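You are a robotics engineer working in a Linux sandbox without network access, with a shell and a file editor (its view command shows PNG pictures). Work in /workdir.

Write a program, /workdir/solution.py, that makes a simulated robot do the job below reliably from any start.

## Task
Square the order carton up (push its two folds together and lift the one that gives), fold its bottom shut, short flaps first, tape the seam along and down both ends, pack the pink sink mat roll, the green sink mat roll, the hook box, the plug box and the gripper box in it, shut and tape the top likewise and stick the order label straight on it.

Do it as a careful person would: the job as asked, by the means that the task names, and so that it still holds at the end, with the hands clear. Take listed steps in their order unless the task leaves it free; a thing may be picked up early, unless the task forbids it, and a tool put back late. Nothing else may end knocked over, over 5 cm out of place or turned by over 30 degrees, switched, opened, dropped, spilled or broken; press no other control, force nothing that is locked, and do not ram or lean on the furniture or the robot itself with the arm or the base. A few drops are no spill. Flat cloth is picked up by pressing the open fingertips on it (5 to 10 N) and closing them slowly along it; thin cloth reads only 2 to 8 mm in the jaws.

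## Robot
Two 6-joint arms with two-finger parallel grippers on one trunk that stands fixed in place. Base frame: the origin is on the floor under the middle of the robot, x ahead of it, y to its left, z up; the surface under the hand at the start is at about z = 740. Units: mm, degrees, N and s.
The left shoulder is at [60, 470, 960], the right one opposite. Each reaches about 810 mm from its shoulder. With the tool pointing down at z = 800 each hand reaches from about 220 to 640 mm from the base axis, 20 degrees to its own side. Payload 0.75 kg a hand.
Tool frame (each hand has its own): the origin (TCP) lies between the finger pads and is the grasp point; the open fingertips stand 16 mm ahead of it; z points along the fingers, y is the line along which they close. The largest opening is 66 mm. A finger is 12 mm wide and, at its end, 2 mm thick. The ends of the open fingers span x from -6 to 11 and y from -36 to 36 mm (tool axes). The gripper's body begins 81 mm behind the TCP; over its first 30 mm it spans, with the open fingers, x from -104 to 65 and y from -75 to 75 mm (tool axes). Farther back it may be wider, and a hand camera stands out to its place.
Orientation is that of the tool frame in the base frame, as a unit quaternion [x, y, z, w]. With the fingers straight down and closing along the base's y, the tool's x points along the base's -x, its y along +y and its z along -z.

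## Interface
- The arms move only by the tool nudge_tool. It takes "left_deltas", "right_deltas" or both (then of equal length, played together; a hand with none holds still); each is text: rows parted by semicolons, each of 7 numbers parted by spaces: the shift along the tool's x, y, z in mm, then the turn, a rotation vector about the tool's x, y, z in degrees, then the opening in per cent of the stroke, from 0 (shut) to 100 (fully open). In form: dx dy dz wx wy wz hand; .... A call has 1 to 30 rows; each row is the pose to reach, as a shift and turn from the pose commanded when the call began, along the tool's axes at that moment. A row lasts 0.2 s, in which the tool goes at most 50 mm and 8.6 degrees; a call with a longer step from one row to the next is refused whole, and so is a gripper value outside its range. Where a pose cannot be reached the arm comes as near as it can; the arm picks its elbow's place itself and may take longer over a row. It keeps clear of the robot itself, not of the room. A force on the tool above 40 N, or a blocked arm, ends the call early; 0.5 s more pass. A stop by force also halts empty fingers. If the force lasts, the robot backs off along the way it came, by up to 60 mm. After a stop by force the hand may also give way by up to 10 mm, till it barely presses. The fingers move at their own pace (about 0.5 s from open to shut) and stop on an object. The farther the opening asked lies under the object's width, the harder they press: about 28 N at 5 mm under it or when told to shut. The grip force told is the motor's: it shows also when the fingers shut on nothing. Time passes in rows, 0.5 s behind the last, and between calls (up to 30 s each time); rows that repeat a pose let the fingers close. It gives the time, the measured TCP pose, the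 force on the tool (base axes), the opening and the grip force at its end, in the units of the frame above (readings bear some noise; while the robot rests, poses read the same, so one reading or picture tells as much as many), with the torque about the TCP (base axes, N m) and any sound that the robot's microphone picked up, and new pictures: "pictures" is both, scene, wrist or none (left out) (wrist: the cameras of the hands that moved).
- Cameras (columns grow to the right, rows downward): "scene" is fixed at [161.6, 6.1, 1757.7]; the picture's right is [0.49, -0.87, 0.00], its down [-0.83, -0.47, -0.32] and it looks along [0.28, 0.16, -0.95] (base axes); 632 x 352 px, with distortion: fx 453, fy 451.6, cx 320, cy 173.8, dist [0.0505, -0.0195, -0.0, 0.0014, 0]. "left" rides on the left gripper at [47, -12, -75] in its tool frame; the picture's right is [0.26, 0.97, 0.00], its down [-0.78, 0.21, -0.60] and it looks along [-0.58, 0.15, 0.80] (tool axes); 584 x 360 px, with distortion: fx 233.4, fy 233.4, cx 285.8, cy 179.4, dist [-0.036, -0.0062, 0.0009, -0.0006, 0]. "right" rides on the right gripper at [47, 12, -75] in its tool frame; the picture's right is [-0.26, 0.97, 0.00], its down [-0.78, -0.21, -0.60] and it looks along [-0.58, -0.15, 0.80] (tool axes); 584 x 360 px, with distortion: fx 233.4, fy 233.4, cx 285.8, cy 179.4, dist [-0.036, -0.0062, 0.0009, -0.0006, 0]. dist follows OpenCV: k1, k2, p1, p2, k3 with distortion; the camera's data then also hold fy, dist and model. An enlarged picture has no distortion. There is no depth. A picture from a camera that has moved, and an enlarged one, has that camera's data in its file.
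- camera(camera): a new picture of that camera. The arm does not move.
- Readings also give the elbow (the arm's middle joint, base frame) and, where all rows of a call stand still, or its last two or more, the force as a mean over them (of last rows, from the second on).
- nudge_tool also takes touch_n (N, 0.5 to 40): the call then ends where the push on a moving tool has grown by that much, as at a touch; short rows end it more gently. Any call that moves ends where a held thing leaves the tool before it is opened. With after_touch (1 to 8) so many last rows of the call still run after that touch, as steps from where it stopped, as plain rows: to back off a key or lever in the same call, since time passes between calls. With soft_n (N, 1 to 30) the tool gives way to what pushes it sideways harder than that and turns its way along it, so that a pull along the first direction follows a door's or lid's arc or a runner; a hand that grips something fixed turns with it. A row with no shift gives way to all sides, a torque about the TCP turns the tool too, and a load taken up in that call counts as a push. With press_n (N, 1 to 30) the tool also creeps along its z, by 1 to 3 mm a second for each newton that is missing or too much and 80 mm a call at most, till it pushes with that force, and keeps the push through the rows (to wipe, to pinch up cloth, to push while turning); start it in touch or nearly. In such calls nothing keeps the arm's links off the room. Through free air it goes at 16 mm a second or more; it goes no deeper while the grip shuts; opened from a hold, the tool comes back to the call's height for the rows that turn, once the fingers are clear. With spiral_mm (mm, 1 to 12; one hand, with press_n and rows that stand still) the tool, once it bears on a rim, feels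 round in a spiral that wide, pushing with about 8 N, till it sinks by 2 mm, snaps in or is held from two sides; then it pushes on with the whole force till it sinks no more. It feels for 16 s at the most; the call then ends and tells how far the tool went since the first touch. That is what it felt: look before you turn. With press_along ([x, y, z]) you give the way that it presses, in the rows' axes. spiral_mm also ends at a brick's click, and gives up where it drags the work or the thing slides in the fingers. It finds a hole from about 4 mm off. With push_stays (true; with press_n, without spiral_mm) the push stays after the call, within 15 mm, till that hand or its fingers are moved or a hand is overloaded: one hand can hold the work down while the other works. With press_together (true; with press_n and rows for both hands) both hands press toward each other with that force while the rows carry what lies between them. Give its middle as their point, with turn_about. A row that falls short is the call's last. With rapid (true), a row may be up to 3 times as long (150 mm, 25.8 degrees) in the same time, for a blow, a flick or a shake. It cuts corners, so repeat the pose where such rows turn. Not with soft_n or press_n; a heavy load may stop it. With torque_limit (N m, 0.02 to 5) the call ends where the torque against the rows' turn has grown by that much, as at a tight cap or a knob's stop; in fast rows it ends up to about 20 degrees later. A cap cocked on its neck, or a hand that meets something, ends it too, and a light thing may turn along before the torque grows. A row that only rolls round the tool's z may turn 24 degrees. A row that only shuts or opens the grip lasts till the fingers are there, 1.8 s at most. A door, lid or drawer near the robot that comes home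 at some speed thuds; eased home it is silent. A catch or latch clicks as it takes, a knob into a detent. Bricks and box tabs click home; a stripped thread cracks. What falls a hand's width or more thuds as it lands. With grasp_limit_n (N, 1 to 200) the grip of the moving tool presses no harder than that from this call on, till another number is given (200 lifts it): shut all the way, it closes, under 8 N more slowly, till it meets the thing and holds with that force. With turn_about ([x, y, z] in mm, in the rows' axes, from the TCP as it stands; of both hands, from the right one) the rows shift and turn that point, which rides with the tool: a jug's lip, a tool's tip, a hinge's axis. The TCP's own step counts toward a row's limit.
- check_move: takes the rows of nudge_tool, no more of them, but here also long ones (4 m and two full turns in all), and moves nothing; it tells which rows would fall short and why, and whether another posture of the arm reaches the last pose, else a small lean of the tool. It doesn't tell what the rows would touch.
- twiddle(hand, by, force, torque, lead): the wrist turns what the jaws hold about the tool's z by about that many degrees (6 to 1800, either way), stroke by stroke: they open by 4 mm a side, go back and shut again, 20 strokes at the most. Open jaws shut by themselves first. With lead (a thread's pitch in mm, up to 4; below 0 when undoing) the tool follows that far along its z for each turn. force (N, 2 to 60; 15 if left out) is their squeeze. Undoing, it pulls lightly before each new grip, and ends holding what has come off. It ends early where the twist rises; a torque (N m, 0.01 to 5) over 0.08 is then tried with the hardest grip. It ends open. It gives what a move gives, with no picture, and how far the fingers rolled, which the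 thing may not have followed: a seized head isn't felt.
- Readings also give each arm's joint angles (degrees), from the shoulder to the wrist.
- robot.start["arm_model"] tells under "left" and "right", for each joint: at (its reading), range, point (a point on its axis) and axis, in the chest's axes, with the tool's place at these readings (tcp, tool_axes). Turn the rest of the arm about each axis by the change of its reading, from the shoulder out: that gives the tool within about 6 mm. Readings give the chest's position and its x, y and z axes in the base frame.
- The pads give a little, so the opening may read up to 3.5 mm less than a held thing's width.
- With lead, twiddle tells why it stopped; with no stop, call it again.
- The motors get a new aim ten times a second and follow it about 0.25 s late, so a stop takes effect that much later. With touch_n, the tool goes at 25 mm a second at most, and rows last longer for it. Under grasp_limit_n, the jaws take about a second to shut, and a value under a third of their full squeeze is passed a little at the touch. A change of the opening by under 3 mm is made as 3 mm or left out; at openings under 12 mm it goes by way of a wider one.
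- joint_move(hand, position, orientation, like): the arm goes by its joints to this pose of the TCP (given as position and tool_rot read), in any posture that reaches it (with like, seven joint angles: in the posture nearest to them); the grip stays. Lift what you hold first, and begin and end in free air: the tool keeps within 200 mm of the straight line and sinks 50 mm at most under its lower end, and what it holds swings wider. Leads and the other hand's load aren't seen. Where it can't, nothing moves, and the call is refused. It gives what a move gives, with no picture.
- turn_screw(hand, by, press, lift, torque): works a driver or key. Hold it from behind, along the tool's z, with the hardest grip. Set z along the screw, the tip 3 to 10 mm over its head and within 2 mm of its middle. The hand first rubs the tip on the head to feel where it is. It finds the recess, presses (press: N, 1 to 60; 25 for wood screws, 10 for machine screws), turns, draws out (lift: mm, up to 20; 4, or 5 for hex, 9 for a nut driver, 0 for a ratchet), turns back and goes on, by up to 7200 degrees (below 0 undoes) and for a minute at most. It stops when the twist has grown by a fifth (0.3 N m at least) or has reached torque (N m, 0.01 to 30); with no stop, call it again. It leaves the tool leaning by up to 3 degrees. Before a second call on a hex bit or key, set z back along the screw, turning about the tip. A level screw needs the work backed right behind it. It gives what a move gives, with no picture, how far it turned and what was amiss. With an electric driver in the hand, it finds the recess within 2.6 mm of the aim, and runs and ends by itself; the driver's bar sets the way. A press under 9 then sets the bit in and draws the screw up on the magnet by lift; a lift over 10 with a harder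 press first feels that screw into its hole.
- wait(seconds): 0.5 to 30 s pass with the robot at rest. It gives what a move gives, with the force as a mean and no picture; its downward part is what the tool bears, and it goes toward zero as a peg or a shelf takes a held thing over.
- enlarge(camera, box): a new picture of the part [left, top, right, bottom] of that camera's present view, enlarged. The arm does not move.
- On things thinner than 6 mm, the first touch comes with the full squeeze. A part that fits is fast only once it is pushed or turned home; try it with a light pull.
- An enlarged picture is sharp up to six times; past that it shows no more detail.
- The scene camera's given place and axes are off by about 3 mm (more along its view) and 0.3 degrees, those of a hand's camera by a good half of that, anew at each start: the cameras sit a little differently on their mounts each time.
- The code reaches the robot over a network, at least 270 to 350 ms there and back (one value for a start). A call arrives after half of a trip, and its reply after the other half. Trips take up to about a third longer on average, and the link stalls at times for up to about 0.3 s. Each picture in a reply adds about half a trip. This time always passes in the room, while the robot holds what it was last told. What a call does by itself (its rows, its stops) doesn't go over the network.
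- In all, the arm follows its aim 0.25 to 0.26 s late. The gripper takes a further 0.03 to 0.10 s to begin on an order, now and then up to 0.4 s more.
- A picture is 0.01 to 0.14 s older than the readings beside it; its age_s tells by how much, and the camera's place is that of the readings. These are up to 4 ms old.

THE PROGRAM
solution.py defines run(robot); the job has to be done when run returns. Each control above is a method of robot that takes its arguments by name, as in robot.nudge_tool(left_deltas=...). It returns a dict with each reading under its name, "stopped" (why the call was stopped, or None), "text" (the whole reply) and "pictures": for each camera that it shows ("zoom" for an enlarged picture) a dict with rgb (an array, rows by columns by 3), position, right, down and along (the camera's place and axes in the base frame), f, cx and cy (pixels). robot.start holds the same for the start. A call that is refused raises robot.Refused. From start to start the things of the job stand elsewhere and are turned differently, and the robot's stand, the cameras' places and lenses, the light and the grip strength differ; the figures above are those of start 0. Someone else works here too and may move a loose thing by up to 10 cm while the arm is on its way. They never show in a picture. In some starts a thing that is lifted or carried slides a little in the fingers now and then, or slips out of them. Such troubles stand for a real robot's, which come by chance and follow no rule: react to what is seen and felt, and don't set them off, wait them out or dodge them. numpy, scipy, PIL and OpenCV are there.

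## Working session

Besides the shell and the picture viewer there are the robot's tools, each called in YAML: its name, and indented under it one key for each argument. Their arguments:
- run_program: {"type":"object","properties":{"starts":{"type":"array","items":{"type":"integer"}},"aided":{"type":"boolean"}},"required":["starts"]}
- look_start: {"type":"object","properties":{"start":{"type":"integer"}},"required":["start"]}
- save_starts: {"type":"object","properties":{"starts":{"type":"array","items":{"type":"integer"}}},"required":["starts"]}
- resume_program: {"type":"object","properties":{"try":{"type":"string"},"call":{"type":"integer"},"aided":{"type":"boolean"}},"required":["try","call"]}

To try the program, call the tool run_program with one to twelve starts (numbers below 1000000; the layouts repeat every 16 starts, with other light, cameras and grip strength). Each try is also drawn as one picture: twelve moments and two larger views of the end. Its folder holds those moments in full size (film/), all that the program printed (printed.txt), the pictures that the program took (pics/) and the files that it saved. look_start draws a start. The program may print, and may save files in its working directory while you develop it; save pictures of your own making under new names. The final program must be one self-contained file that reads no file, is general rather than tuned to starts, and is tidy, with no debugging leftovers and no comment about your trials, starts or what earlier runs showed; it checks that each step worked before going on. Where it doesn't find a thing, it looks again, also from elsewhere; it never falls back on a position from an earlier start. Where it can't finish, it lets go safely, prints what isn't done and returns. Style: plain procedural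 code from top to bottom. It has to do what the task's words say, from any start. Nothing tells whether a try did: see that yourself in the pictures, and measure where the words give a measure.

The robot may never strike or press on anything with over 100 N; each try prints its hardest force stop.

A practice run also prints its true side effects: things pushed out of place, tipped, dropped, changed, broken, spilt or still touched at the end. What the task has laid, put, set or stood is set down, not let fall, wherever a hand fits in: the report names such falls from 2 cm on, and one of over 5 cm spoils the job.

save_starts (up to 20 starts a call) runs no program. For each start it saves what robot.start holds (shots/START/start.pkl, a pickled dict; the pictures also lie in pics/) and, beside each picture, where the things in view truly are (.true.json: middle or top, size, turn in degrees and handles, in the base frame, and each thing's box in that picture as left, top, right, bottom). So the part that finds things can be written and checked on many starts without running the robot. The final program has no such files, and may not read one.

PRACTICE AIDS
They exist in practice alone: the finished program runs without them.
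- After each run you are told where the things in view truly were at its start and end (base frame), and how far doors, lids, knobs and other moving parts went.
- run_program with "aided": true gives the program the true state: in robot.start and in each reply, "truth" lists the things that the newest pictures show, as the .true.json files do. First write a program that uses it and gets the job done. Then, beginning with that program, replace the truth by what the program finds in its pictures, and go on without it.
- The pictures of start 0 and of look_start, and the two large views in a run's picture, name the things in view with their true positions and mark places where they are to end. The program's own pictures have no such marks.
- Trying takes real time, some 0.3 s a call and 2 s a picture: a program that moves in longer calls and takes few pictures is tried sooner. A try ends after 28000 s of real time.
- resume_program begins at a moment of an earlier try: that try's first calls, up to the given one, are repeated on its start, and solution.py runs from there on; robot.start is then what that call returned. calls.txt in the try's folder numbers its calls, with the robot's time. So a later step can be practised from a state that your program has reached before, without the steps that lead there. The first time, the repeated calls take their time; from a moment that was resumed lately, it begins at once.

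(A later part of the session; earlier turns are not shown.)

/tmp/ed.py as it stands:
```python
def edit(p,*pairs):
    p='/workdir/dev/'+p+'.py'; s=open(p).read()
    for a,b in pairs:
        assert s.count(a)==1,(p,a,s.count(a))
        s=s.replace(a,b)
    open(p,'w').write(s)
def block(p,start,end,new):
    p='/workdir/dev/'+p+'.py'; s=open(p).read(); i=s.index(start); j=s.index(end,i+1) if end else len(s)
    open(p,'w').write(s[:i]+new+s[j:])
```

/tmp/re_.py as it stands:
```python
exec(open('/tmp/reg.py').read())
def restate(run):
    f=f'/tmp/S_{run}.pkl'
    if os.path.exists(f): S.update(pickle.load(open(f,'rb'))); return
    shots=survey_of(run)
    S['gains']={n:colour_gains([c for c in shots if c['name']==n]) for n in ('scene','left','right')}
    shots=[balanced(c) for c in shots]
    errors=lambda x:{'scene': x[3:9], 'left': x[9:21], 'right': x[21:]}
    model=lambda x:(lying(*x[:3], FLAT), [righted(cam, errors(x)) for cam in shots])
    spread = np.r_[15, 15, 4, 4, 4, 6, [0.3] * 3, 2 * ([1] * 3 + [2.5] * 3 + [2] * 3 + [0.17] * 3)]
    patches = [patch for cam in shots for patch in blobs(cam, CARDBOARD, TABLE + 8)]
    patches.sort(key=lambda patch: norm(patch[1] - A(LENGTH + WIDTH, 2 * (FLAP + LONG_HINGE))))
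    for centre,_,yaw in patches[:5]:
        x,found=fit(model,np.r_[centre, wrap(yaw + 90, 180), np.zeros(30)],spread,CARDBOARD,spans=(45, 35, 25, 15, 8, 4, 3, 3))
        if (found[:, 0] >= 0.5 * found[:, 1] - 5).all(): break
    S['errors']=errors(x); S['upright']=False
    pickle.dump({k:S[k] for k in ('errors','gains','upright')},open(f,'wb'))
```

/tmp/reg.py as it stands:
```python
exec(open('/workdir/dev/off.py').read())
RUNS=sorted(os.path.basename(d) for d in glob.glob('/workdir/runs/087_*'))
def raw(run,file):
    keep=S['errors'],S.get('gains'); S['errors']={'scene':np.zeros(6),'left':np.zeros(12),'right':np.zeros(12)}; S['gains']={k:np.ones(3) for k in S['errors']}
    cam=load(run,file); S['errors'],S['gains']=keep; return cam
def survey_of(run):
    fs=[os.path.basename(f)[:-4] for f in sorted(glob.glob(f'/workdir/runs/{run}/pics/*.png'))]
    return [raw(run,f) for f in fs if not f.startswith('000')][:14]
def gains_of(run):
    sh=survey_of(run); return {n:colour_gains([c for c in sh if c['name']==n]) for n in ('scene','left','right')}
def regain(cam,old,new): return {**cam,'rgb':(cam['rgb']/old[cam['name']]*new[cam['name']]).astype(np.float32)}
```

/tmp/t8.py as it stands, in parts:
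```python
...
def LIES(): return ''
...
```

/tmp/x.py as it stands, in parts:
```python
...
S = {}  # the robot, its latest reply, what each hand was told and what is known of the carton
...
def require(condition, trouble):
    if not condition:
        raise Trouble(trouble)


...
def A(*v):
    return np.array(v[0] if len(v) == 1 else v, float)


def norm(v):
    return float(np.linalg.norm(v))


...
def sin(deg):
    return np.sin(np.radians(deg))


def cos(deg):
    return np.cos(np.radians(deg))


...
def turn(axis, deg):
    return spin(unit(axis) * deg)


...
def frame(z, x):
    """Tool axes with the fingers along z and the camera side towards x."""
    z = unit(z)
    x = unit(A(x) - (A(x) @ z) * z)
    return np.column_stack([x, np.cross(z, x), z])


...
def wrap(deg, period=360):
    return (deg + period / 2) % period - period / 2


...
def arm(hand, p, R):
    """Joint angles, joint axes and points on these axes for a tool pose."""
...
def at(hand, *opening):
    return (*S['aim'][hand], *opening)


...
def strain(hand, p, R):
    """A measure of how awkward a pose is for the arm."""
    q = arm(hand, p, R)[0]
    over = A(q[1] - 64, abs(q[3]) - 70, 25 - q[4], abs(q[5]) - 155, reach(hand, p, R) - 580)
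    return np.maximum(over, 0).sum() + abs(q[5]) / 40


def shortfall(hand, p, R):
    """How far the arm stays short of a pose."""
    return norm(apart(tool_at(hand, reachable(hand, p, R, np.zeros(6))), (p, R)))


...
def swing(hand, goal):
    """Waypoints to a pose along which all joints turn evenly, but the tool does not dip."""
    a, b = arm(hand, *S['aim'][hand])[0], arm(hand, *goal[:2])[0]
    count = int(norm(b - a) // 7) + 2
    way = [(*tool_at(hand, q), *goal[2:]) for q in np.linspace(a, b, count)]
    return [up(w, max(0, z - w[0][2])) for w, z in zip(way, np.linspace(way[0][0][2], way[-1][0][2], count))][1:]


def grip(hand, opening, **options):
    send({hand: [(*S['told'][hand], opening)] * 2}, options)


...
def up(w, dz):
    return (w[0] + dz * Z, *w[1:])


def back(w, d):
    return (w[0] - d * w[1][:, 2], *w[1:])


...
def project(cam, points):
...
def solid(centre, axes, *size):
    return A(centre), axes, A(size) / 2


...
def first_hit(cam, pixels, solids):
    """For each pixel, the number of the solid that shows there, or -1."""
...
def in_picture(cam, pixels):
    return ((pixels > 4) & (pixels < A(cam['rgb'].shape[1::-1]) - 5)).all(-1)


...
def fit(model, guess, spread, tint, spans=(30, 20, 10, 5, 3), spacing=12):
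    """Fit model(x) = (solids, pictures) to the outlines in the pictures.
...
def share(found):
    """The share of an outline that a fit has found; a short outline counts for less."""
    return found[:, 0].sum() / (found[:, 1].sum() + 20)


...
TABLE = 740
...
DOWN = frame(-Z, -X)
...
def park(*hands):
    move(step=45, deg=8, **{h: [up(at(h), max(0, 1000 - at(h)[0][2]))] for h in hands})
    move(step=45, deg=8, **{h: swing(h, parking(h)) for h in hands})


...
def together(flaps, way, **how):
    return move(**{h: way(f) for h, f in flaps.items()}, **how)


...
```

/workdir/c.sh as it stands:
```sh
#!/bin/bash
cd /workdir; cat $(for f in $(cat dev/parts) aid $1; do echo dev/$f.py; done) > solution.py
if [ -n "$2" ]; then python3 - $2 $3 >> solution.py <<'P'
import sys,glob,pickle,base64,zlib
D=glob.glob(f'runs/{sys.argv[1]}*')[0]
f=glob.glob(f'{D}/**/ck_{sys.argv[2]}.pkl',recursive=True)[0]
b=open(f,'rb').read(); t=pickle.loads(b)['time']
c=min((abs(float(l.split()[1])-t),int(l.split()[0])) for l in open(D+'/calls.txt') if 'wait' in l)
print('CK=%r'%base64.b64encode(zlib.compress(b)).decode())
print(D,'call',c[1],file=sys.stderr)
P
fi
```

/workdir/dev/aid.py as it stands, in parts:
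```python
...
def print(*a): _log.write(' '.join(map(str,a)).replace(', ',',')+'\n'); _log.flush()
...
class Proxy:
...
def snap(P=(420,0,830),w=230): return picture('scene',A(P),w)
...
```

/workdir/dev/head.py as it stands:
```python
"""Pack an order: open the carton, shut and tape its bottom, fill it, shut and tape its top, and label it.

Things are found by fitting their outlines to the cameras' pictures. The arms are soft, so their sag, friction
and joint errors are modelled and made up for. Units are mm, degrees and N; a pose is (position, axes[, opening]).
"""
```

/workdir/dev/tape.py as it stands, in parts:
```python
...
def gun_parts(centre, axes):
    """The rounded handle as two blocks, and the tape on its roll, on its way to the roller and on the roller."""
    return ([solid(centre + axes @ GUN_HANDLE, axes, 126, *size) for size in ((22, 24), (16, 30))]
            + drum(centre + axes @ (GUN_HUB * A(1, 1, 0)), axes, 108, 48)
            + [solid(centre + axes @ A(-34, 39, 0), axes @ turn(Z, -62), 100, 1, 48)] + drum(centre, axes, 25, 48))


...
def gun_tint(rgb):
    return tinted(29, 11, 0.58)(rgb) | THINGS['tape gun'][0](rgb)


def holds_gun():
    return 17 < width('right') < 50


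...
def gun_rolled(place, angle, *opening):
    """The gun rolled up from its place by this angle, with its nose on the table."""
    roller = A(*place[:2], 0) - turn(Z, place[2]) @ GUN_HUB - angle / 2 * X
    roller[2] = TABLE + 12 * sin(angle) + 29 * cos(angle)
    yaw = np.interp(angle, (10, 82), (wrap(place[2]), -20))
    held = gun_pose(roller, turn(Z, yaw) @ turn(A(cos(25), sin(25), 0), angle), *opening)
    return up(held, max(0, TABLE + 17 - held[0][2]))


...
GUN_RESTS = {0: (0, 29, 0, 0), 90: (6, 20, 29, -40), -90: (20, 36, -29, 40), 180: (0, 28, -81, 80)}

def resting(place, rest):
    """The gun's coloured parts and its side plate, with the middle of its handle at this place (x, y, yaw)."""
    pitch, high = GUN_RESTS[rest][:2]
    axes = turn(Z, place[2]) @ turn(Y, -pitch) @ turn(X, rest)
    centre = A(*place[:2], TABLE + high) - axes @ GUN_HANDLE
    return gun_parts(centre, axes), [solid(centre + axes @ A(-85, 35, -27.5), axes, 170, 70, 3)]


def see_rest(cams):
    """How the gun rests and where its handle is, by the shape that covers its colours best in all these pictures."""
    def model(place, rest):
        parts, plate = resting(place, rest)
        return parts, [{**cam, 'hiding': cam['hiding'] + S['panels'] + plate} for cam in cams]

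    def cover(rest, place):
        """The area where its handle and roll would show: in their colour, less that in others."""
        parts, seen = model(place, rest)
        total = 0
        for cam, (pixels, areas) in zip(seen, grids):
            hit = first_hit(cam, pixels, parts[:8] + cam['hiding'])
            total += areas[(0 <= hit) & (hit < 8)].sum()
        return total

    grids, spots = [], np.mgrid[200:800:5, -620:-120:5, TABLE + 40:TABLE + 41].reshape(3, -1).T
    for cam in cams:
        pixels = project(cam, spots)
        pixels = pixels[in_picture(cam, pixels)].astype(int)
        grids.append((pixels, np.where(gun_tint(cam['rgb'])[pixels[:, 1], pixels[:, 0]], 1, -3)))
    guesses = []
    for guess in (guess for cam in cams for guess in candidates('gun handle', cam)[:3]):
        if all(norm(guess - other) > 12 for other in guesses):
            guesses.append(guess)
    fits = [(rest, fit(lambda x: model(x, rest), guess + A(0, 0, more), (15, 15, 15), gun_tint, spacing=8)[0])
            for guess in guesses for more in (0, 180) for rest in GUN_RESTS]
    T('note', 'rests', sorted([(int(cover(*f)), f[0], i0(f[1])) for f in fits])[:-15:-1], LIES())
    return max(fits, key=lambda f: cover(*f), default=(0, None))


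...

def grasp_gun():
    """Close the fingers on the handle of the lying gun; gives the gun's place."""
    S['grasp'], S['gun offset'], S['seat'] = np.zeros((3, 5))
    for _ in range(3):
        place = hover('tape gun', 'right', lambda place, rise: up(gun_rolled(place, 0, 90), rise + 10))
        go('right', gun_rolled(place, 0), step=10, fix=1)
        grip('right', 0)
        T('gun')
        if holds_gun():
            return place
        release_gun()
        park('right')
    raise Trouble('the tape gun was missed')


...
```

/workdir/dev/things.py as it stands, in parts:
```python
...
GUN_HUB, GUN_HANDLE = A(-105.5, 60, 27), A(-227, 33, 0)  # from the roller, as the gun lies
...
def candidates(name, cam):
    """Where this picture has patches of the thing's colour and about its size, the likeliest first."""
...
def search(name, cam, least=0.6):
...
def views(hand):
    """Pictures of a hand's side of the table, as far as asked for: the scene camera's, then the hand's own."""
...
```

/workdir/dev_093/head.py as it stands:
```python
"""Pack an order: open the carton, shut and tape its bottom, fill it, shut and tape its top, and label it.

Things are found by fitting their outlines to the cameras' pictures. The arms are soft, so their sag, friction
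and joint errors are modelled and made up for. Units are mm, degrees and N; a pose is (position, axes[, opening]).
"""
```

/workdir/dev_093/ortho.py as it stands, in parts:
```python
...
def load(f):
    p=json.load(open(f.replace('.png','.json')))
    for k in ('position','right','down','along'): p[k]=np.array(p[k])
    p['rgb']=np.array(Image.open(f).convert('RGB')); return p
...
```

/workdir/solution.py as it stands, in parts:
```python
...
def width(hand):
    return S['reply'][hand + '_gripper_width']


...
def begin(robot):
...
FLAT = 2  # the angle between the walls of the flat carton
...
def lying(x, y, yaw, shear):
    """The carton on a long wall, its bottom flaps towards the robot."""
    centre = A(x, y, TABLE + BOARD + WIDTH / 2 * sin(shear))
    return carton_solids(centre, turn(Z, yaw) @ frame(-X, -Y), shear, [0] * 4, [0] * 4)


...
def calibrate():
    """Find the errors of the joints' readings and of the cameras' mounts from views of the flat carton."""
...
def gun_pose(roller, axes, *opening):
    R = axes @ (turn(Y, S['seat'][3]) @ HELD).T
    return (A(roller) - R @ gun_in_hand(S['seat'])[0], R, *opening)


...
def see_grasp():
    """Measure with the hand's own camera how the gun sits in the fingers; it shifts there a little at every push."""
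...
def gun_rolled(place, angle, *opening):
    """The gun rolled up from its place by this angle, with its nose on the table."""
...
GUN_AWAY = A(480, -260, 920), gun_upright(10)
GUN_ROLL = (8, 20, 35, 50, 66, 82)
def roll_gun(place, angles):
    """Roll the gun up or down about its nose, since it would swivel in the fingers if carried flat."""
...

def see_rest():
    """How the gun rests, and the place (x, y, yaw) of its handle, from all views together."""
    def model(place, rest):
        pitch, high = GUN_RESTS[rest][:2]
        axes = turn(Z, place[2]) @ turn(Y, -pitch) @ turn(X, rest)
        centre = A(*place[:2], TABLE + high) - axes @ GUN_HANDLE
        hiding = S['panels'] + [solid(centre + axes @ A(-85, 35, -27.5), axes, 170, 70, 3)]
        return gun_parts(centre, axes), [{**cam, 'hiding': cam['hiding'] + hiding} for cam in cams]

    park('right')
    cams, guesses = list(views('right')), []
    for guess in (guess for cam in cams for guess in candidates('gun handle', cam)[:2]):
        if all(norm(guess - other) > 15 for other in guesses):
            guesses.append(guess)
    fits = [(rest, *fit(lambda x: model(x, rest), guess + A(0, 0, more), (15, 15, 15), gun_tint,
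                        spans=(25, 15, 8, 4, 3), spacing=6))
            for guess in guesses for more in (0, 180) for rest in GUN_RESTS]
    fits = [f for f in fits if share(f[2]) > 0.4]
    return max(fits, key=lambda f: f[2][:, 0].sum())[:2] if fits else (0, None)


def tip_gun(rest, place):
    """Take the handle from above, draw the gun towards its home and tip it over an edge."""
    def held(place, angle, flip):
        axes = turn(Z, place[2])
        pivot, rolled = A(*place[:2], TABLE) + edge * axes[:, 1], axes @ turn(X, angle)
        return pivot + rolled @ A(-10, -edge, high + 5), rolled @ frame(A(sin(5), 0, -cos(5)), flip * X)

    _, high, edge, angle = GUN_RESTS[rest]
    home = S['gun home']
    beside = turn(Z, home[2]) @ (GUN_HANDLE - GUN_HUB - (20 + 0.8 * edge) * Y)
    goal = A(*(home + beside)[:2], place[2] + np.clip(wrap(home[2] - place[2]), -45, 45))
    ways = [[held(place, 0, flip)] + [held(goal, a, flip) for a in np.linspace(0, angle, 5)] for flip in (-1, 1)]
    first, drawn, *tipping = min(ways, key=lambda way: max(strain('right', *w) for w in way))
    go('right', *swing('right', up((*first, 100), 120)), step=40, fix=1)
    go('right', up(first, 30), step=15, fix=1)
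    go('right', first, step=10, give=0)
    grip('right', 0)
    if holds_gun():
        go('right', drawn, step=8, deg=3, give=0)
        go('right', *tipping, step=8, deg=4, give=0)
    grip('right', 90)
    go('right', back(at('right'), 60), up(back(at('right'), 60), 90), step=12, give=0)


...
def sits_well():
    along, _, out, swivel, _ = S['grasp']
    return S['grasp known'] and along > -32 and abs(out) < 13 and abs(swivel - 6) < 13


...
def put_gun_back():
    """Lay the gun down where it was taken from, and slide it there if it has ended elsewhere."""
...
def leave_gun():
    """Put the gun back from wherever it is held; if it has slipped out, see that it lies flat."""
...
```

```bash
cat /tmp/p0.txt /tmp/p6.txt
```

```text
    [(828,90,[377,-431,7]),(123,90,[745,-454,7]),(-19,180,[504,-439,204])] 1 58 ...... ([368, -431, 758], 90)
    [(72,180,[331,-381,-8]),(4,90,[740,-451,16]),(-630,-90,[729,-436,21])] 1 40 ...... ([321, -380, 761], 176)
    [(967,-90,[324,-443,-4]),(703,0,[343,-460,-22]),(117,-90,[456,-443,166])] 1 60 F..... ([315, -443, 772], 90)
    [(13,90,[741,-454,5]),(-75,-90,[740,-442,0]),(-200,-90,[696,-261,197])] 3 27 ...... None
    [(58,90,[744,-454,1]),(-76,-90,[738,-445,2]),(-112,90,[735,-446,18])] 3 38 ...... None
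    [(56,90,[744,-453,0]),(-115,-90,[735,-445,3]),(-129,90,[733,-446,19])] 3 39 ...... None
    [(77,90,[744,-452,0]),(-67,-90,[737,-443,4]),(-148,90,[734,-446,19])] 3 45 ...... None
    [(-87,180,[373,-433,11]),(-306,90,[734,-442,25]),(-576,-90,[730,-436,14])] 4 59 ...... ([363, -441, 761], 176)
    [(925,-90,[342,-461,10]),(716,90,[348,-467,15]),(361,-90,[467,-443,194])] 4 74 ...F.. ([334, -465, 772], 90)
    [(1877,90,[447,-396,13]),(806,180,[711,-447,179]),(295,-90,[444,-393,11])] 6 57 ...... None
    [(1303,90,[404,-401,11]),(252,180,[687,-445,184]),(-62,180,[541,-412,193])] 6 45 ...... ([400, -401, 758], 90)
    [(97,180,[370,-412,-1]),(-100,90,[738,-461,5]),(-254,90,[729,-450,22])] 6 50 ...... ([367, -411, 768], 180)
    [(1184,-90,[332,-469,9]),(795,0,[337,-477,-10]),(-126,90,[740,-458,1])] 6 46 ...... ([330, -469, 772], 90)
    [(201,-90,[635,-285,181]),(175,90,[748,-447,6]),(75,-90,[752,-437,-3])] 7 82 ...... None
    [(287,-90,[635,-285,181]),(193,90,[744,-443,15]),(-31,90,[732,-443,27])] 7 52 ...... None
    [(284,-90,[635,-285,181]),(191,90,[746,-441,14]),(-36,90,[732,-443,25])] 7 54 ...... None
    [(273,-90,[635,-285,181]),(104,-90,[764,-438,-13]),(100,90,[771,-441,-14])] 7 72 ...... None
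    [(-103,180,[368,-449,23]),(-164,90,[728,-455,0]),(-334,90,[725,-453,21])] 8 52 ...... ([370, -452, 761], 176)
    [(-76,180,[369,-449,23]),(-369,90,[724,-453,23]),(-388,90,[709,-459,6])] 8 54 ...... ([370, -452, 761], 176)
```

```bash
kill -- -$(cat /tmp/bash_jobs.1000/935f935151be/pid); cd /workdir && cat > /tmp/t9.py <<'P'
exec(open('/tmp/re_.py').read())
import sys
D=pickle.load(open(f'/tmp/D_{sys.argv[1]}.pkl','rb'))
def i0(v): return np.round(v).astype(int).tolist()
FL=[l.split()[3] for l in open(f'/tmp/o{sys.argv[1]}.txt')]
seen=set()
for (k,s,tr),fl in zip(D,FL):
    if fl.count('F')>2 or (k,str(tr)) in seen: continue
    seen.add((k,str(tr)))
    restate(f'094_start{k}'); S['panels']=[]
    cams=[load(f'094_start{k}',f) for f in s]; t=time.time()
    def model(place, rest):
        parts, plate = resting(place, rest)
        return parts[:8], [{**cam, 'hiding': cam['hiding'] + plate+parts[8:]} for cam in cams]
    def cover(rest, place):
        parts, seen = model(place, rest); tot=np.zeros(2)
        for cam, (pixels, good) in zip(seen, grids):
            hit = first_hit(cam, pixels, parts + cam['hiding']); m=(0<=hit)&(hit<8)
            tot+=good[m].sum(),m.sum()
        return tot
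    grids, spots = [], np.mgrid[200:800:5, -620:-120:5, TABLE + 40:TABLE + 41].reshape(3, -1).T
    for cam in cams:
        pixels = project(cam, spots); pixels = pixels[in_picture(cam, pixels)].astype(int)
        grids.append((pixels, gun_tint(cam['rgb'])[pixels[:, 1], pixels[:, 0]]))
    guesses=[]
    for guess in (guess for cam in cams for guess in candidates('gun handle', cam)[:2]):
        if all(norm(guess - other) > 15 for other in guesses): guesses.append(guess)
    out=[]
    for g in guesses:
        for more in (0,180):
            for rest in GUN_RESTS:
                x,f=fit(lambda x:model(x,rest),g+A(0,0,more),(15,15,15),gun_tint,spans=(30,15,8,4,3),spacing=8)
                if share(f)>0.3 and all(o[2]!=rest or norm(x-o[3])>8 for o in out):
                    c=cover(rest,x); out.append((int(f[:,0].sum()),round(float(share(f)),2),rest,i0(x),int(c[0]),round(float(c[0]/(c[1]+1)),2)))
    print(k,round(time.time()-t),tr and (tr[0],tr[2]),str(sorted(out)[:-5:-1]).replace(' ',''),flush=True)
P
timeout 560 python3 /tmp/t9.py 0 > /tmp/p0.txt & timeout 560 python3 /tmp/t9.py 6 > /tmp/p6.txt; wait; cat /tmp/p0.txt /tmp/p6.txt
```

```text
1 23 ([368, -431, 758], 90) [(132,0.61,90,[378,-431,8],1698,0.85),(109,0.32,-90,[521,-425,13],1375,0.39),(106,0.32,-90,[510,-426,13],1396,0.39),(91,0.3,90,[550,-425,189],1063,0.49)]
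1 17 ([321, -380, 761], 176) [(141,0.68,180,[331,-380,-8],695,0.76),(98,0.38,90,[325,-384,-7],545,0.3),(84,0.36,180,[458,-468,173],490,0.5),(75,0.36,180,[317,-378,172],328,0.43)]
1 25 ([315, -443, 772], 90) [(98,0.62,-90,[327,-445,-6],1666,0.91),(98,0.36,180,[451,-442,-12],603,0.58),(93,0.36,90,[447,-443,-16],896,0.48),(89,0.34,-90,[477,-451,-26],773,0.4)]
3 16 None [(196,0.65,-90,[695,-262,196],971,0.74),(94,0.34,90,[686,-265,195],1262,0.57)]
4 19 ([363, -441, 761], 176) [(111,0.57,180,[373,-433,11],626,0.72),(51,0.35,180,[356,-437,191],190,0.4),(50,0.3,90,[373,-440,188],206,0.24),(48,0.43,0,[355,-436,191],187,0.27)]
4 25 ([334, -465, 772], 90) [(99,0.63,-90,[341,-462,7],1609,0.88),(90,0.34,-90,[462,-424,196],538,0.66),(84,0.53,90,[348,-467,14],1316,0.87),(78,0.31,-90,[467,-446,193],672,0.89)]
6 20 None [(344,0.83,90,[447,-396,13],2735,0.9),(180,0.43,-90,[444,-393,12],2552,0.77),(131,0.39,90,[447,-396,188],634,0.49),(110,0.5,0,[443,-390,189],596,0.42)]
6 21 ([400, -401, 758], 90) [(264,0.81,90,[404,-401,11],2251,0.88),(115,0.38,-90,[400,-401,11],2069,0.72),(95,0.44,90,[405,-401,185],475,0.38),(90,0.35,180,[404,-402,191],387,0.38)]
6 22 ([367, -411, 768], 180) [(126,0.62,180,[370,-412,-1],688,0.78),(86,0.3,180,[709,-450,181],604,0.34),(69,0.43,0,[370,-412,179],284,0.22),(66,0.3,90,[370,-417,0],513,0.26)]
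6 21 ([330, -469, 772], 90) [(98,0.32,90,[450,-441,3],1080,0.45),(96,0.62,-90,[332,-469,9],1748,0.9),(78,0.49,90,[338,-475,15],1408,0.92),(76,0.37,0,[337,-478,-10],1592,0.86)]
7 19 None [(268,0.7,-90,[632,-285,181],1657,0.81),(175,0.53,90,[624,-283,180],1674,0.65),(82,0.35,180,[715,-509,-52],438,0.54),(81,0.33,0,[706,-475,267],798,0.48)]
8 19 ([370, -452, 761], 176) [(113,0.59,180,[366,-450,23],605,0.72),(46,0.38,180,[355,-454,203],186,0.32),(45,0.35,0,[355,-454,203],186,0.16)]
8 22 ([326, -444, 772], 90) [(103,0.66,-90,[326,-447,1],1558,0.87),(101,0.49,0,[339,-460,-17],1473,0.82),(83,0.56,90,[326,-451,5],1192,0.86),(80,0.31,90,[451,-435,-12],1028,0.52)]
9 19 ([349, -473, 769], 0) [(165,0.66,0,[348,-468,19],1888,0.87),(96,0.52,-90,[344,-463,31],1721,0.8),(85,0.5,180,[343,-454,37],684,0.74),(70,0.31,90,[456,-454,195],679,0.57)]
9 16 ([335, -370, 772], 90) [(351,0.71,-90,[327,-359,98],1317,0.82),(280,0.63,90,[327,-353,98],1316,0.72),(139,0.31,-90,[304,-235,-84],912,0.58),(101,0.31,90,[323,-238,-84],869,0.53)]
11 15 ([414, -444, 761], 176) [(123,0.56,180,[421,-440,4],619,0.67),(81,0.59,0,[403,-441,185],257,0.34),(81,0.44,180,[403,-441,185],257,0.46),(76,0.35,180,[420,-440,184],282,0.42)]
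11 13 None [(130,0.57,180,[421,-440,4],637,0.67),(94,0.48,180,[403,-441,184],269,0.45),(84,0.57,0,[403,-441,184],268,0.35),(74,0.47,90,[421,-446,180],297,0.39)]
11 20 ([398, -489, 772], 90) [(132,0.74,-90,[404,-485,12],1817,0.87),(101,0.34,180,[727,-461,209],1207,0.71),(100,0.34,-90,[559,-449,-20],1195,0.51),(93,0.31,90,[757,-459,193],1335,0.52)]
```

```bash
cd /workdir && python3 - <<'P'
exec(open('/tmp/ed.py').read())
block('tape','def resting(place, rest):','def grasp_gun(','''def see_rest():
    """How the gun rests, and the place (x, y, yaw) of its handle's middle, from all views together."""
    def model(place, rest):
        pitch, high = GUN_RESTS[rest][:2]
        axes = turn(Z, place[2]) @ turn(Y, -pitch) @ turn(X, rest)
        centre = A(*place[:2], TABLE + high) - axes @ GUN_HANDLE
        parts, plate = gun_parts(centre, axes), solid(centre + axes @ A(-85, 35, -27.5), axes, 170, 70, 3)
        return parts[:8], [{**cam, 'hiding': cam['hiding'] + S['panels'] + parts[8:] + [plate]} for cam in cams]

    park('right')
    cams, guesses = list(views('right')), []
    if sum(search('tape gun', cam) is not None for cam in cams) > 1:
        T('note', 'rests', 'flat', LIES())
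        return 0, None
    for guess in (guess for cam in cams for guess in candidates('gun handle', cam)[:2]):
        if all(norm(guess - other) > 15 for other in guesses):
            guesses.append(guess)
    fits = [(rest, *fit(lambda x: model(x, rest), guess + A(0, 0, more), (15, 15, 15), gun_tint,
                        spans=(30, 15, 8, 4, 3), spacing=8))
            for guess in guesses for more in (0, 180) for rest in GUN_RESTS]
    T('note', 'rests', [(r, i0(x), round(float(share(f)), 2), int(f[:, 0].sum())) for r, x, f in sorted(fits, key=lambda f: -share(f[2]))[:1]], LIES())
    return max((f for f in fits if share(f[2]) > 0.5), key=lambda f: f[2][:, 0].sum(), default=(0, None))[:2]


def tip_gun(rest, place):
    """Take the handle from above and tip the gun over an edge; draw it home first if it points that way round."""
    def held(place, angle, lean, flip):
        axes = turn(Z, place[2])
        pivot, rolled = A(*place[:2], TABLE) + edge * axes[:, 1], axes @ turn(X, angle)
        return pivot + rolled @ A(-10, -edge, high + 5), rolled @ frame(A(sin(lean), 0, -cos(lean)), flip * X)

    _, high, edge, angle = GUN_RESTS[rest]
    home = S['gun home']
    beside = turn(Z, home[2]) @ (GUN_HANDLE - GUN_HUB - (20 + 0.8 * edge) * Y)
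    goal = A(*(home + beside)[:2], home[2]) if abs(wrap(home[2] - place[2])) < 60 else place
    ways = [[held(place, 0, lean, flip)] + [held(goal, a, lean, flip) for a in np.linspace(0, angle, 5)]
            for lean, flip in ((5, -1), (5, 1), (-10, 1))]
    way = min(ways, key=lambda way: max(strain('right', *w) for w in way))
    require(max(shortfall('right', *w) for w in way) < 15, 'the tape gun has fallen out of reach')
    go('right', *swing('right', up((*way[0], 100), 90)), step=40, fix=1)
    go('right', up(way[0], 30), step=15, fix=1)
    go('right', way[0], step=10, give=0)
    grip('right', 0)
    T('handle', hands='right')
    if holds_gun():
        go('right', *way[1:], step=8, deg=3, give=0)
    grip('right', 90)
    go('right', back(at('right'), 60), up(back(at('right'), 60), 90), step=12, give=0)


def lay_gun_flat():
    """Turn the gun back onto its side plate if it has come down on an edge or on its hub."""
    for _ in range(4):
        rest, place = see_rest()
        if rest == 0:
            return
        tip_gun(rest, place)
    park('right')


''')
edit('tape',("yaw = np.interp(angle, (10, 82), (wrap(place[2]), -20))","yaw = np.interp(angle, (10, 82), (wrap(place[2] - 60) + 60, -20))"))
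P
cat > /tmp/t4.py <<'P'
exec(open('/tmp/re_.py').read())
S['gun home']=A(495,-349,0)
def mv(h,*w,**k):
    if len(w)==5 or len(w)==1:
        for p in (w[0],w[-1])[:len(w)]: print('  ',np.round(p[0]),np.round(arm(h,*p[:2])[0]),round(strain(h,*p[:2])),round(shortfall(h,*p[:2]),1))
    S['aim'][h]=w[-1][:2]
go=mv; grip=lambda *a:None; holds_gun=lambda:True
for rest,pl in ((90,(503,-437,15)),(-90,(330,-460,5)),(180,(400,-400,0)),(-90,(635,-285,181)),(-90,(696,-261,196)),(-90,(327,-360,97))):
    S['aim']={'right':(A(250,-495,1120),DOWN)}; print(rest,pl)
    try: tip_gun(rest,A(pl))
    except Trouble as e: print(e)
P
python3 /tmp/t4.py; python3 mk.py
```

```text
90 (503, -437, 15)
   [ 493. -440.  795.] [  4.  40.  93.   1.  43. -12.] 0 0.0
   [ 493. -440.  765.] [  4.  44.  93.   2.  39. -13.] 0 0.0
   [ 364. -419.  765.] [ 10.  29. 123.  -2.  24.  12.] 2 0.0
   [ 364. -396.  778.] [ 35.  41. 109. -42.  59.  65.] 2 0.0
-90 (330, -460, 5)
   [ 320. -461.  811.] [  2.  14. 132.   1.  30.  -4.] 0 0.0
   [ 320. -461.  781.] [  2.  20. 133.   1.  22.  -4.] 3 0.0
   [ 364. -373.  781.] [ 19.  27. 120.  -3.  28.  22.] 1 0.0
   [ 364. -406.  790.] [-13.  33. 122.  60.  48. -62.] 2 0.0
180 (400, -400, 0)
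   [ 390. -400.  803.] [ 13.  26. 116.  -2.  34.  14.] 0 0.0
   [ 390. -400.  773.] [ 13.  31. 116.  -2.  28.  15.] 0 0.0
   [ 364. -331.  773.] [ 26.  30. 117.  -5.  28.  30.] 1 0.0
   [ 364. -431.  825.] [-29.  52. 111.  65.  87. -76.] 2 0.0
-90 (635, -285, 181)
the tape gun has fallen out of reach
-90 (696, -261, 196)
the tape gun has fallen out of reach
-90 (327, -360, 97)
   [ 328. -370.  811.] [ 17.  19. 123.   8.  37. -87.] 2 0.0
   [ 328. -370.  781.] [ 17.  25. 124.  10.  30. -88.] 2 0.0
   [ 328. -370.  781.] [ 17.  25. 124.  10.  30. -88.] 2 0.0
   [ 361. -366.  790.] [ 13.  50.  86.   9.  84. -86.] 2 0.0
undefined set()
unused top ['run'] []
1931 lines; 0 long
```

```bash
cd /workdir && python3 - <<'P'
exec(open('/tmp/ed.py').read())
edit('tape',("def held(place, angle, lean, flip):","def held(place, angle, flip):"),("A(sin(lean), 0, -cos(lean))","A(sin(5), 0, -cos(5))"),
("""    ways = [[held(place, 0, lean, flip)] + [held(goal, a, lean, flip) for a in np.linspace(0, angle, 5)]
            for lean, flip in ((5, -1), (5, 1), (-10, 1))]
""","""    ways = [[held(place, 0, flip)] + [held(goal, a, flip) for a in np.linspace(0, angle, 5)] for flip in (-1, 1)]
"""))
P
cat > dev/e48.py <<'P'
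def slip(rise):
    place=grasp_gun()
    if S['gun drift'] is not None: S['gun home'],S['gun drift']=place+S['gun drift'],None
    roll_gun(place,GUN_ROLL)
    top=gun_rolled(place,82)
    go('right',up(top,rise),step=20,deg=5)
    grip('right',42); grip('right',0); snap((450,-380,780),260); print('SLID',rise,round(width('right')),LIES())
    if holds_gun(): go('right', up(top, 70), gun_pose(*GUN_AWAY), step=20, deg=5)
    if not holds_gun():
        print('LOST'); leave_gun()
    else:
        see_grasp(); print('SITS',sits_well(),S['grasp known']); put_gun_back()
    snap((450,-380,780),260); print('ENDS',LIES())
def run(robot):
    begin(robot); S['robot']=Proxy(robot)
    try:
        calibrate(); S['panels']=lying(*S['carton'][:3],FLAT)
        for rise in (30,70,50): slip(rise)
        print('ALL DONE')
    except Trouble as e: print('TROUBLE',e)
P
./c.sh e48; python3 -m py_compile solution.py
```

```text
(no output)
```

run_program:
  starts: [1,3,4,6,9]
  aided: true

```text
start 1: the program ran to its end; ended at 313 s after 161 calls; force stops 0; side effects: none; picture: runs/095_start1/film.png
truly, at the start (base frame, mm): sink mat roll middle [464.0, 300.0, 760.0], turned -169.0 degrees; order carton inside top [351.0, 92.0, 828.0], turned -93.0 degrees; sink mat roll middle [426.0, 419.0, 760.0], turned 2.0 degrees; hook box middle [350.0, -241.0, 757.0], turned -23.0 degrees; plug box middle [447.0, -239.0, 757.0], turned -1.0 degrees; gripper box middle [533.0, -231.0, 755.0], turned 5.0 degrees; order label middle [645.0, 316.0, 815.0], turned -77.0 degrees; order carton back bottom flap middle [294.0, -75.0, 752.0], turned to 0.0 degrees (shut 90.0, open 0.0); order carton back wall middle [388.0, -80.0, 752.0], turned to 178.0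 degrees (shut 90.0, open 0.0); order carton back top flap middle [482.0, -84.0, 752.0], turned to 0.0 degrees (shut 90.0, open 0.0); order carton left bottom flap middle [308.0, 129.0, 749.0], turned to 0.0 degrees (shut 90.0, open 0.0); order carton front bottom flap middle [302.0, 94.0, 742.0], turned to 0.0 degrees (shut 90.0, open 0.0); order carton left wall middle [397.0, 125.0, 749.0], turned to 2.0 degrees (shut 90.0, open 0.0); order carton front top flap middle [490.0, 86.0, 742.0], turned to 0.0 degrees (shut 90.0, open 0.0); order carton left top flap middle [487.0, 121.0, 749.0], turned to 0.0 degrees (shut 90.0, open 0.0); red tape gun middle [454.0, -369.0, 769.0], turned -5.0 degrees
truly, at the end (base frame, mm): order carton middle [396.0, 90.0, 742.0], turned -93.0 degrees; sink mat roll middle [464.0, 300.0, 760.0], turned -169.0 degrees; order carton inside top [351.0, 92.0, 828.0], turned -93.0 degrees; sink mat roll middle [426.0, 419.0, 760.0], turned 2.0 degrees; hook box middle [350.0, -241.0, 757.0], turned -23.0 degrees; plug box middle [447.0, -239.0, 757.0], turned -1.0 degrees; gripper box middle [533.0, -231.0, 755.0], turned 5.0 degrees; order label middle [645.0, 316.0, 815.0], turned -77.0 degrees; door lever middle [139.0, 672.0, 1021.0], turned to -0.0 degrees (shut 0.0, open 40.0); red tape gun middle [384.0, -388.0, 769.0], turned -20.0 degrees; stock tape roll middle [430.0, 530.0, 764.0], turned -90.0 degrees
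truly, parts that move: order carton back bottom flap turns from 90 (shut) to 0 (open) degrees: 0 at the start, 0 to 0 on the way, 0 at the end; order carton back wall turns from 90 (shut) to 0 (open) degrees: 178 at the start, 178 to 178 on the way, 178 at the end; order carton back top flap turns from 90 (shut) to 0 (open) degrees: 0 at the start, 0 to 0 on the way, 0 at the end; order carton left bottom flap turns from 90 (shut) to 0 (open) degrees: 0 at the start, 0 to 0 on the way, 0 at the end; order carton front bottom flap turns from 90 (shut) to 0 (open) degrees: 0 at the start, 0 to 0 on the way, 0 at the end; order carton left wall turns from 90 (shut) to 0 (open) degrees: 2 at the start, 2 to 2 on the way, 2 at the end; order carton front top flap turns from 90 (shut) to 0 (open) degrees: 0 at the start, 0 to 0 on the way, 0 at the end; order carton left top flap turns from 90 (shut) to 0 (open) degrees: 0 at the start, 0 to 0 on the way, 0 at the end

start 3: the program ran to its end; ended at 290 s after 152 calls; force stops 0; side effects: none; picture: runs/095_start3/film.png
truly, at the start (base frame, mm): sink mat roll middle [410.0, 310.0, 760.0], turned 0.0 degrees; order carton inside top [395.0, 120.0, 828.0], turned -90.0 degrees; sink mat roll middle [410.0, 385.0, 760.0], turned 0.0 degrees; hook box middle [295.0, -224.0, 757.0], turned 79.0 degrees; plug box middle [440.0, -230.0, 757.0], turned 0.0 degrees; gripper box middle [561.0, -235.0, 755.0], turned -12.0 degrees; order label middle [620.0, 330.0, 815.0], turned -90.0 degrees; order carton back bottom flap middle [346.0, -50.0, 752.0], turned to 0.0 degrees (shut 90.0, open 0.0); order carton left bottom flap middle [350.0, 155.0, 749.0], turned to 0.0 degrees (shut 90.0,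 open 0.0); order carton front bottom flap middle [346.0, 120.0, 742.0], turned to 0.0 degrees (shut 90.0, open 0.0); order carton back wall middle [440.0, -50.0, 752.0], turned to 178.0 degrees (shut 90.0, open 0.0); order carton left wall middle [440.0, 155.0, 749.0], turned to 2.0 degrees (shut 90.0, open 0.0); order carton left top flap middle [530.0, 155.0, 749.0], turned to 0.0 degrees (shut 90.0, open 0.0); order carton back top flap middle [534.0, -50.0, 752.0], turned to 0.0 degrees (shut 90.0, open 0.0); order carton front top flap middle [534.0, 120.0, 742.0], turned to 0.0 degrees (shut 90.0, open 0.0); red tape gun middle [458.0, -358.0, 769.0], turned 5.0 degrees
truly, at the end (base frame, mm): order carton middle [440.0, 120.0, 742.0], turned -90.0 degrees; sink mat roll middle [410.0, 310.0, 760.0], turned 0.0 degrees; order carton inside top [395.0, 120.0, 828.0], turned -90.0 degrees; sink mat roll middle [410.0, 385.0, 760.0], turned 0.0 degrees; hook box middle [295.0, -224.0, 757.0], turned 79.0 degrees; plug box middle [440.0, -230.0, 757.0], turned 0.0 degrees; gripper box middle [561.0, -235.0, 755.0], turned -12.0 degrees; order label middle [620.0, 330.0, 815.0], turned -90.0 degrees; door lever middle [139.0, 672.0, 1021.0], turned to -0.0 degrees (shut 0.0, open 40.0); stock tape roll middle [430.0, 530.0, 764.0], turned -90.0 degrees; red tape gun middle [459.0, -358.0, 769.0], turned 2.0 degrees
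truly, parts that move: order carton back bottom flap turns from 90 (shut) to 0 (open) degrees: 0 at the start, 0 to 0 on the way, 0 at the end; order carton left bottom flap turns from 90 (shut) to 0 (open) degrees: 0 at the start, 0 to 0 on the way, 0 at the end; order carton front bottom flap turns from 90 (shut) to 0 (open) degrees: 0 at the start, 0 to 0 on the way, 0 at the end; order carton back wall turns from 90 (shut) to 0 (open) degrees: 178 at the start, 178 to 178 on the way, 178 at the end; order carton left wall turns from 90 (shut) to 0 (open) degrees: 2 at the start, 2 to 2 on the way, 2 at the end; order carton left top flap turns from 90 (shut) to 0 (open) degrees: 0 at the start, 0 to 0 on the way, 0 at the end; order carton back top flap turns from 90 (shut) to 0 (open) degrees: 0 at the start, 0 to 0 on the way, 0 at the end; order carton front top flap turns from 90 (shut) to 0 (open) degrees: 0 at the start, 0 to 0 on the way, 0 at the end

start 4: the program ran to its end; ended at 289 s after 153 calls; force stops 0; side effects: none; picture: runs/095_start4/film.png
truly, at the start (base frame, mm): order carton middle [440.0, 120.0, 742.0], turned -90.0 degrees; sink mat roll middle [410.0, 310.0, 760.0], turned 0.0 degrees; order carton inside top [395.0, 120.0, 828.0], turned -90.0 degrees; sink mat roll middle [446.0, 405.0, 760.0], turned 162.0 degrees; hook box middle [345.0, -230.0, 757.0], turned 0.0 degrees; plug box middle [460.0, -238.0, 757.0], turned 88.0 degrees; gripper box middle [547.0, -227.0, 755.0], turned -174.0 degrees; order label middle [620.0, 330.0, 815.0], turned -90.0 degrees; order carton back bottom flap middle [346.0, -50.0, 752.0], turned to 0.0 degrees (shut 90.0, open 0.0); order carton back wall middle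 [440.0, -50.0, 752.0], turned to 178.0 degrees (shut 90.0, open 0.0); order carton back top flap middle [534.0, -50.0, 752.0], turned to 0.0 degrees (shut 90.0, open 0.0); order carton front bottom flap middle [346.0, 120.0, 742.0], turned to 0.0 degrees (shut 90.0, open 0.0); order carton left bottom flap middle [350.0, 155.0, 749.0], turned to 0.0 degrees (shut 90.0, open 0.0); order carton left wall middle [440.0, 155.0, 749.0], turned to 2.0 degrees (shut 90.0, open 0.0); stock tape roll middle [430.0, 530.0, 764.0], turned -90.0 degrees; order carton left top flap middle [530.0, 155.0, 749.0], turned to 0.0 degrees (shut 90.0, open 0.0)
truly, at the end (base frame, mm): order carton middle [440.0, 120.0, 742.0], turned -90.0 degrees; sink mat roll middle [410.0, 310.0, 760.0], turned 0.0 degrees; order carton inside top [395.0, 120.0, 828.0], turned -90.0 degrees; sink mat roll middle [446.0, 405.0, 760.0], turned 162.0 degrees; hook box middle [345.0, -230.0, 757.0], turned 0.0 degrees; plug box middle [460.0, -238.0, 757.0], turned 88.0 degrees; gripper box middle [547.0, -227.0, 755.0], turned -174.0 degrees; order label middle [620.0, 330.0, 815.0], turned -90.0 degrees; door lever middle [139.0, 672.0, 1021.0], turned to -0.0 degrees (shut 0.0, open 40.0); stock tape roll middle [430.0, 530.0, 764.0], turned -90.0 degrees; red tape gun middle [457.0, -344.0, 769.0], turned 2.0 degrees
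truly, parts that move: order carton back bottom flap turns from 90 (shut) to 0 (open) degrees: 0 at the start, 0 to 0 on the way, 0 at the end; order carton back wall turns from 90 (shut) to 0 (open) degrees: 178 at the start, 178 to 178 on the way, 178 at the end; order carton back top flap turns from 90 (shut) to 0 (open) degrees: 0 at the start, 0 to 0 on the way, 0 at the end; order carton front bottom flap turns from 90 (shut) to 0 (open) degrees: 0 at the start, 0 to 0 on the way, 0 at the end; order carton left bottom flap turns from 90 (shut) to 0 (open) degrees: 0 at the start, 0 to 0 on the way, 0 at the end; order carton left wall turns from 90 (shut) to 0 (open) degrees: 2 at the start, 2 to 2 on the way, 2 at the end; order carton left top flap turns from 90 (shut) to 0 (open) degrees: 0 at the start, 0 to 0 on the way, 0 at the end; order carton front top flap turns from 90 (shut) to 0 (open) degrees: 0 at the start, 0 to 0 on the way, 0 at the end

start 6: the program ran to its end; ended at 305 s after 166 calls; force stops 0; side effects: none; picture: runs/095_start6/film.png
truly, at the start (base frame, mm): sink mat roll middle [372.0, 313.0, 760.0], turned -173.0 degrees; order carton inside top [395.0, 120.0, 828.0], turned -90.0 degrees; sink mat roll middle [410.0, 385.0, 760.0], turned 0.0 degrees; hook box middle [345.0, -230.0, 757.0], turned 0.0 degrees; plug box middle [440.0, -230.0, 757.0], turned 0.0 degrees; gripper box middle [530.0, -230.0, 755.0], turned 0.0 degrees; order label middle [620.0, 330.0, 815.0], turned -90.0 degrees; order carton left bottom flap middle [350.0, 155.0, 749.0], turned to 0.0 degrees (shut 90.0, open 0.0); order carton left wall middle [440.0, 155.0, 749.0], turned to 2.0 degrees (shut 90.0, open 0.0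); order carton front bottom flap middle [346.0, 120.0, 742.0], turned to 0.0 degrees (shut 90.0, open 0.0); order carton back bottom flap middle [346.0, -50.0, 752.0], turned to 0.0 degrees (shut 90.0, open 0.0); order carton left top flap middle [530.0, 155.0, 749.0], turned to 0.0 degrees (shut 90.0, open 0.0); order carton front top flap middle [534.0, 120.0, 742.0], turned to 0.0 degrees (shut 90.0, open 0.0); order carton back wall middle [440.0, -50.0, 752.0], turned to 178.0 degrees (shut 90.0, open 0.0); label feeder middle [646.0, 330.0, 777.0], turned -90.0 degrees; order carton back top flap middle [534.0, -50.0, 752.0], turned to 0.0 degrees (shut 90.0, open 0.0)
truly, at the end (base frame, mm): order carton middle [440.0, 120.0, 742.0], turned -90.0 degrees; sink mat roll middle [372.0, 313.0, 760.0], turned -173.0 degrees; order carton inside top [395.0, 120.0, 828.0], turned -90.0 degrees; sink mat roll middle [410.0, 385.0, 760.0], turned 0.0 degrees; hook box middle [345.0, -230.0, 757.0], turned 0.0 degrees; plug box middle [440.0, -230.0, 757.0], turned 0.0 degrees; gripper box middle [530.0, -230.0, 755.0], turned 0.0 degrees; order label middle [620.0, 330.0, 815.0], turned -90.0 degrees; door lever middle [139.0, 672.0, 1021.0], turned to -0.0 degrees (shut 0.0, open 40.0); stock tape roll middle [430.0, 530.0, 764.0], turned -90.0 degrees; red tape gun middle [459.0, -357.0, 769.0], turned 4.0 degrees
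truly, parts that move: order carton left bottom flap turns from 90 (shut) to 0 (open) degrees: 0 at the start, 0 to 0 on the way, 0 at the end; order carton left wall turns from 90 (shut) to 0 (open) degrees: 2 at the start, 2 to 2 on the way, 2 at the end; order carton front bottom flap turns from 90 (shut) to 0 (open) degrees: 0 at the start, 0 to 0 on the way, 0 at the end; order carton back bottom flap turns from 90 (shut) to 0 (open) degrees: 0 at the start, 0 to 0 on the way, 0 at the end; order carton left top flap turns from 90 (shut) to 0 (open) degrees: 0 at the start, 0 to 0 on the way, 0 at the end; order carton front top flap turns from 90 (shut) to 0 (open) degrees: 0 at the start, 0 to 0 on the way, 0 at the end; order carton back wall turns from 90 (shut) to 0 (open) degrees: 178 at the start, 178 to 178 on the way, 178 at the end; order carton back top flap turns from 90 (shut) to 0 (open) degrees: 0 at the start, 0 to 0 on the way, 0 at the end

start 9: the program ran to its end; ended at 275 s after 151 calls; force stops 0; side effects: none; picture: runs/095_start9/film.png
truly, at the start (base frame, mm): sink mat roll middle [410.0, 310.0, 760.0], turned 0.0 degrees; order carton inside top [395.0, 120.0, 828.0], turned -90.0 degrees; sink mat roll middle [410.0, 385.0, 760.0], turned 0.0 degrees; hook box middle [323.0, -220.0, 757.0], turned -175.0 degrees; plug box middle [440.0, -230.0, 757.0], turned 0.0 degrees; gripper box middle [530.0, -230.0, 755.0], turned 0.0 degrees; order label middle [620.0, 330.0, 815.0], turned -90.0 degrees; order carton left bottom flap middle [350.0, 155.0, 749.0], turned to 0.0 degrees (shut 90.0, open 0.0); order carton back bottom flap middle [346.0, -50.0, 752.0], turned to 0.0 degrees (shut 90.0,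 open 0.0); order carton front bottom flap middle [346.0, 120.0, 742.0], turned to 0.0 degrees (shut 90.0, open 0.0); order carton left wall middle [440.0, 155.0, 749.0], turned to 2.0 degrees (shut 90.0, open 0.0); order carton back wall middle [440.0, -50.0, 752.0], turned to 178.0 degrees (shut 90.0, open 0.0); order carton left top flap middle [530.0, 155.0, 749.0], turned to 0.0 degrees (shut 90.0, open 0.0); order carton front top flap middle [534.0, 120.0, 742.0], turned to 0.0 degrees (shut 90.0, open 0.0); order carton back top flap middle [534.0, -50.0, 752.0], turned to 0.0 degrees (shut 90.0, open 0.0)
truly, at the end (base frame, mm): order carton middle [440.0, 120.0, 742.0], turned -90.0 degrees; sink mat roll middle [410.0, 310.0, 760.0], turned 0.0 degrees; order carton inside top [395.0, 120.0, 828.0], turned -90.0 degrees; sink mat roll middle [410.0, 385.0, 760.0], turned 0.0 degrees; hook box middle [323.0, -220.0, 757.0], turned -175.0 degrees; plug box middle [440.0, -230.0, 757.0], turned 0.0 degrees; gripper box middle [530.0, -230.0, 755.0], turned 0.0 degrees; order label middle [620.0, 330.0, 815.0], turned -90.0 degrees; door lever middle [139.0, 672.0, 1021.0], turned to -0.0 degrees (shut 0.0, open 40.0); stock tape roll middle [430.0, 530.0, 764.0], turned -90.0 degrees; red tape gun middle [459.0, -353.0, 769.0], turned 2.0 degrees
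truly, parts that move: order carton left bottom flap turns from 90 (shut) to 0 (open) degrees: 0 at the start, 0 to 0 on the way, 0 at the end; order carton back bottom flap turns from 90 (shut) to 0 (open) degrees: 0 at the start, 0 to 0 on the way, 0 at the end; order carton front bottom flap turns from 90 (shut) to 0 (open) degrees: 0 at the start, 0 to 0 on the way, 0 at the end; order carton left wall turns from 90 (shut) to 0 (open) degrees: 2 at the start, 2 to 2 on the way, 2 at the end; order carton back wall turns from 90 (shut) to 0 (open) degrees: 178 at the start, 178 to 178 on the way, 178 at the end; order carton left top flap turns from 90 (shut) to 0 (open) degrees: 0 at the start, 0 to 0 on the way, 0 at the end; order carton front top flap turns from 90 (shut) to 0 (open) degrees: 0 at the start, 0 to 0 on the way, 0 at the end; order carton back top flap turns from 90 (shut) to 0 (open) degrees: 0 at the start, 0 to 0 on the way, 0 at the end
```

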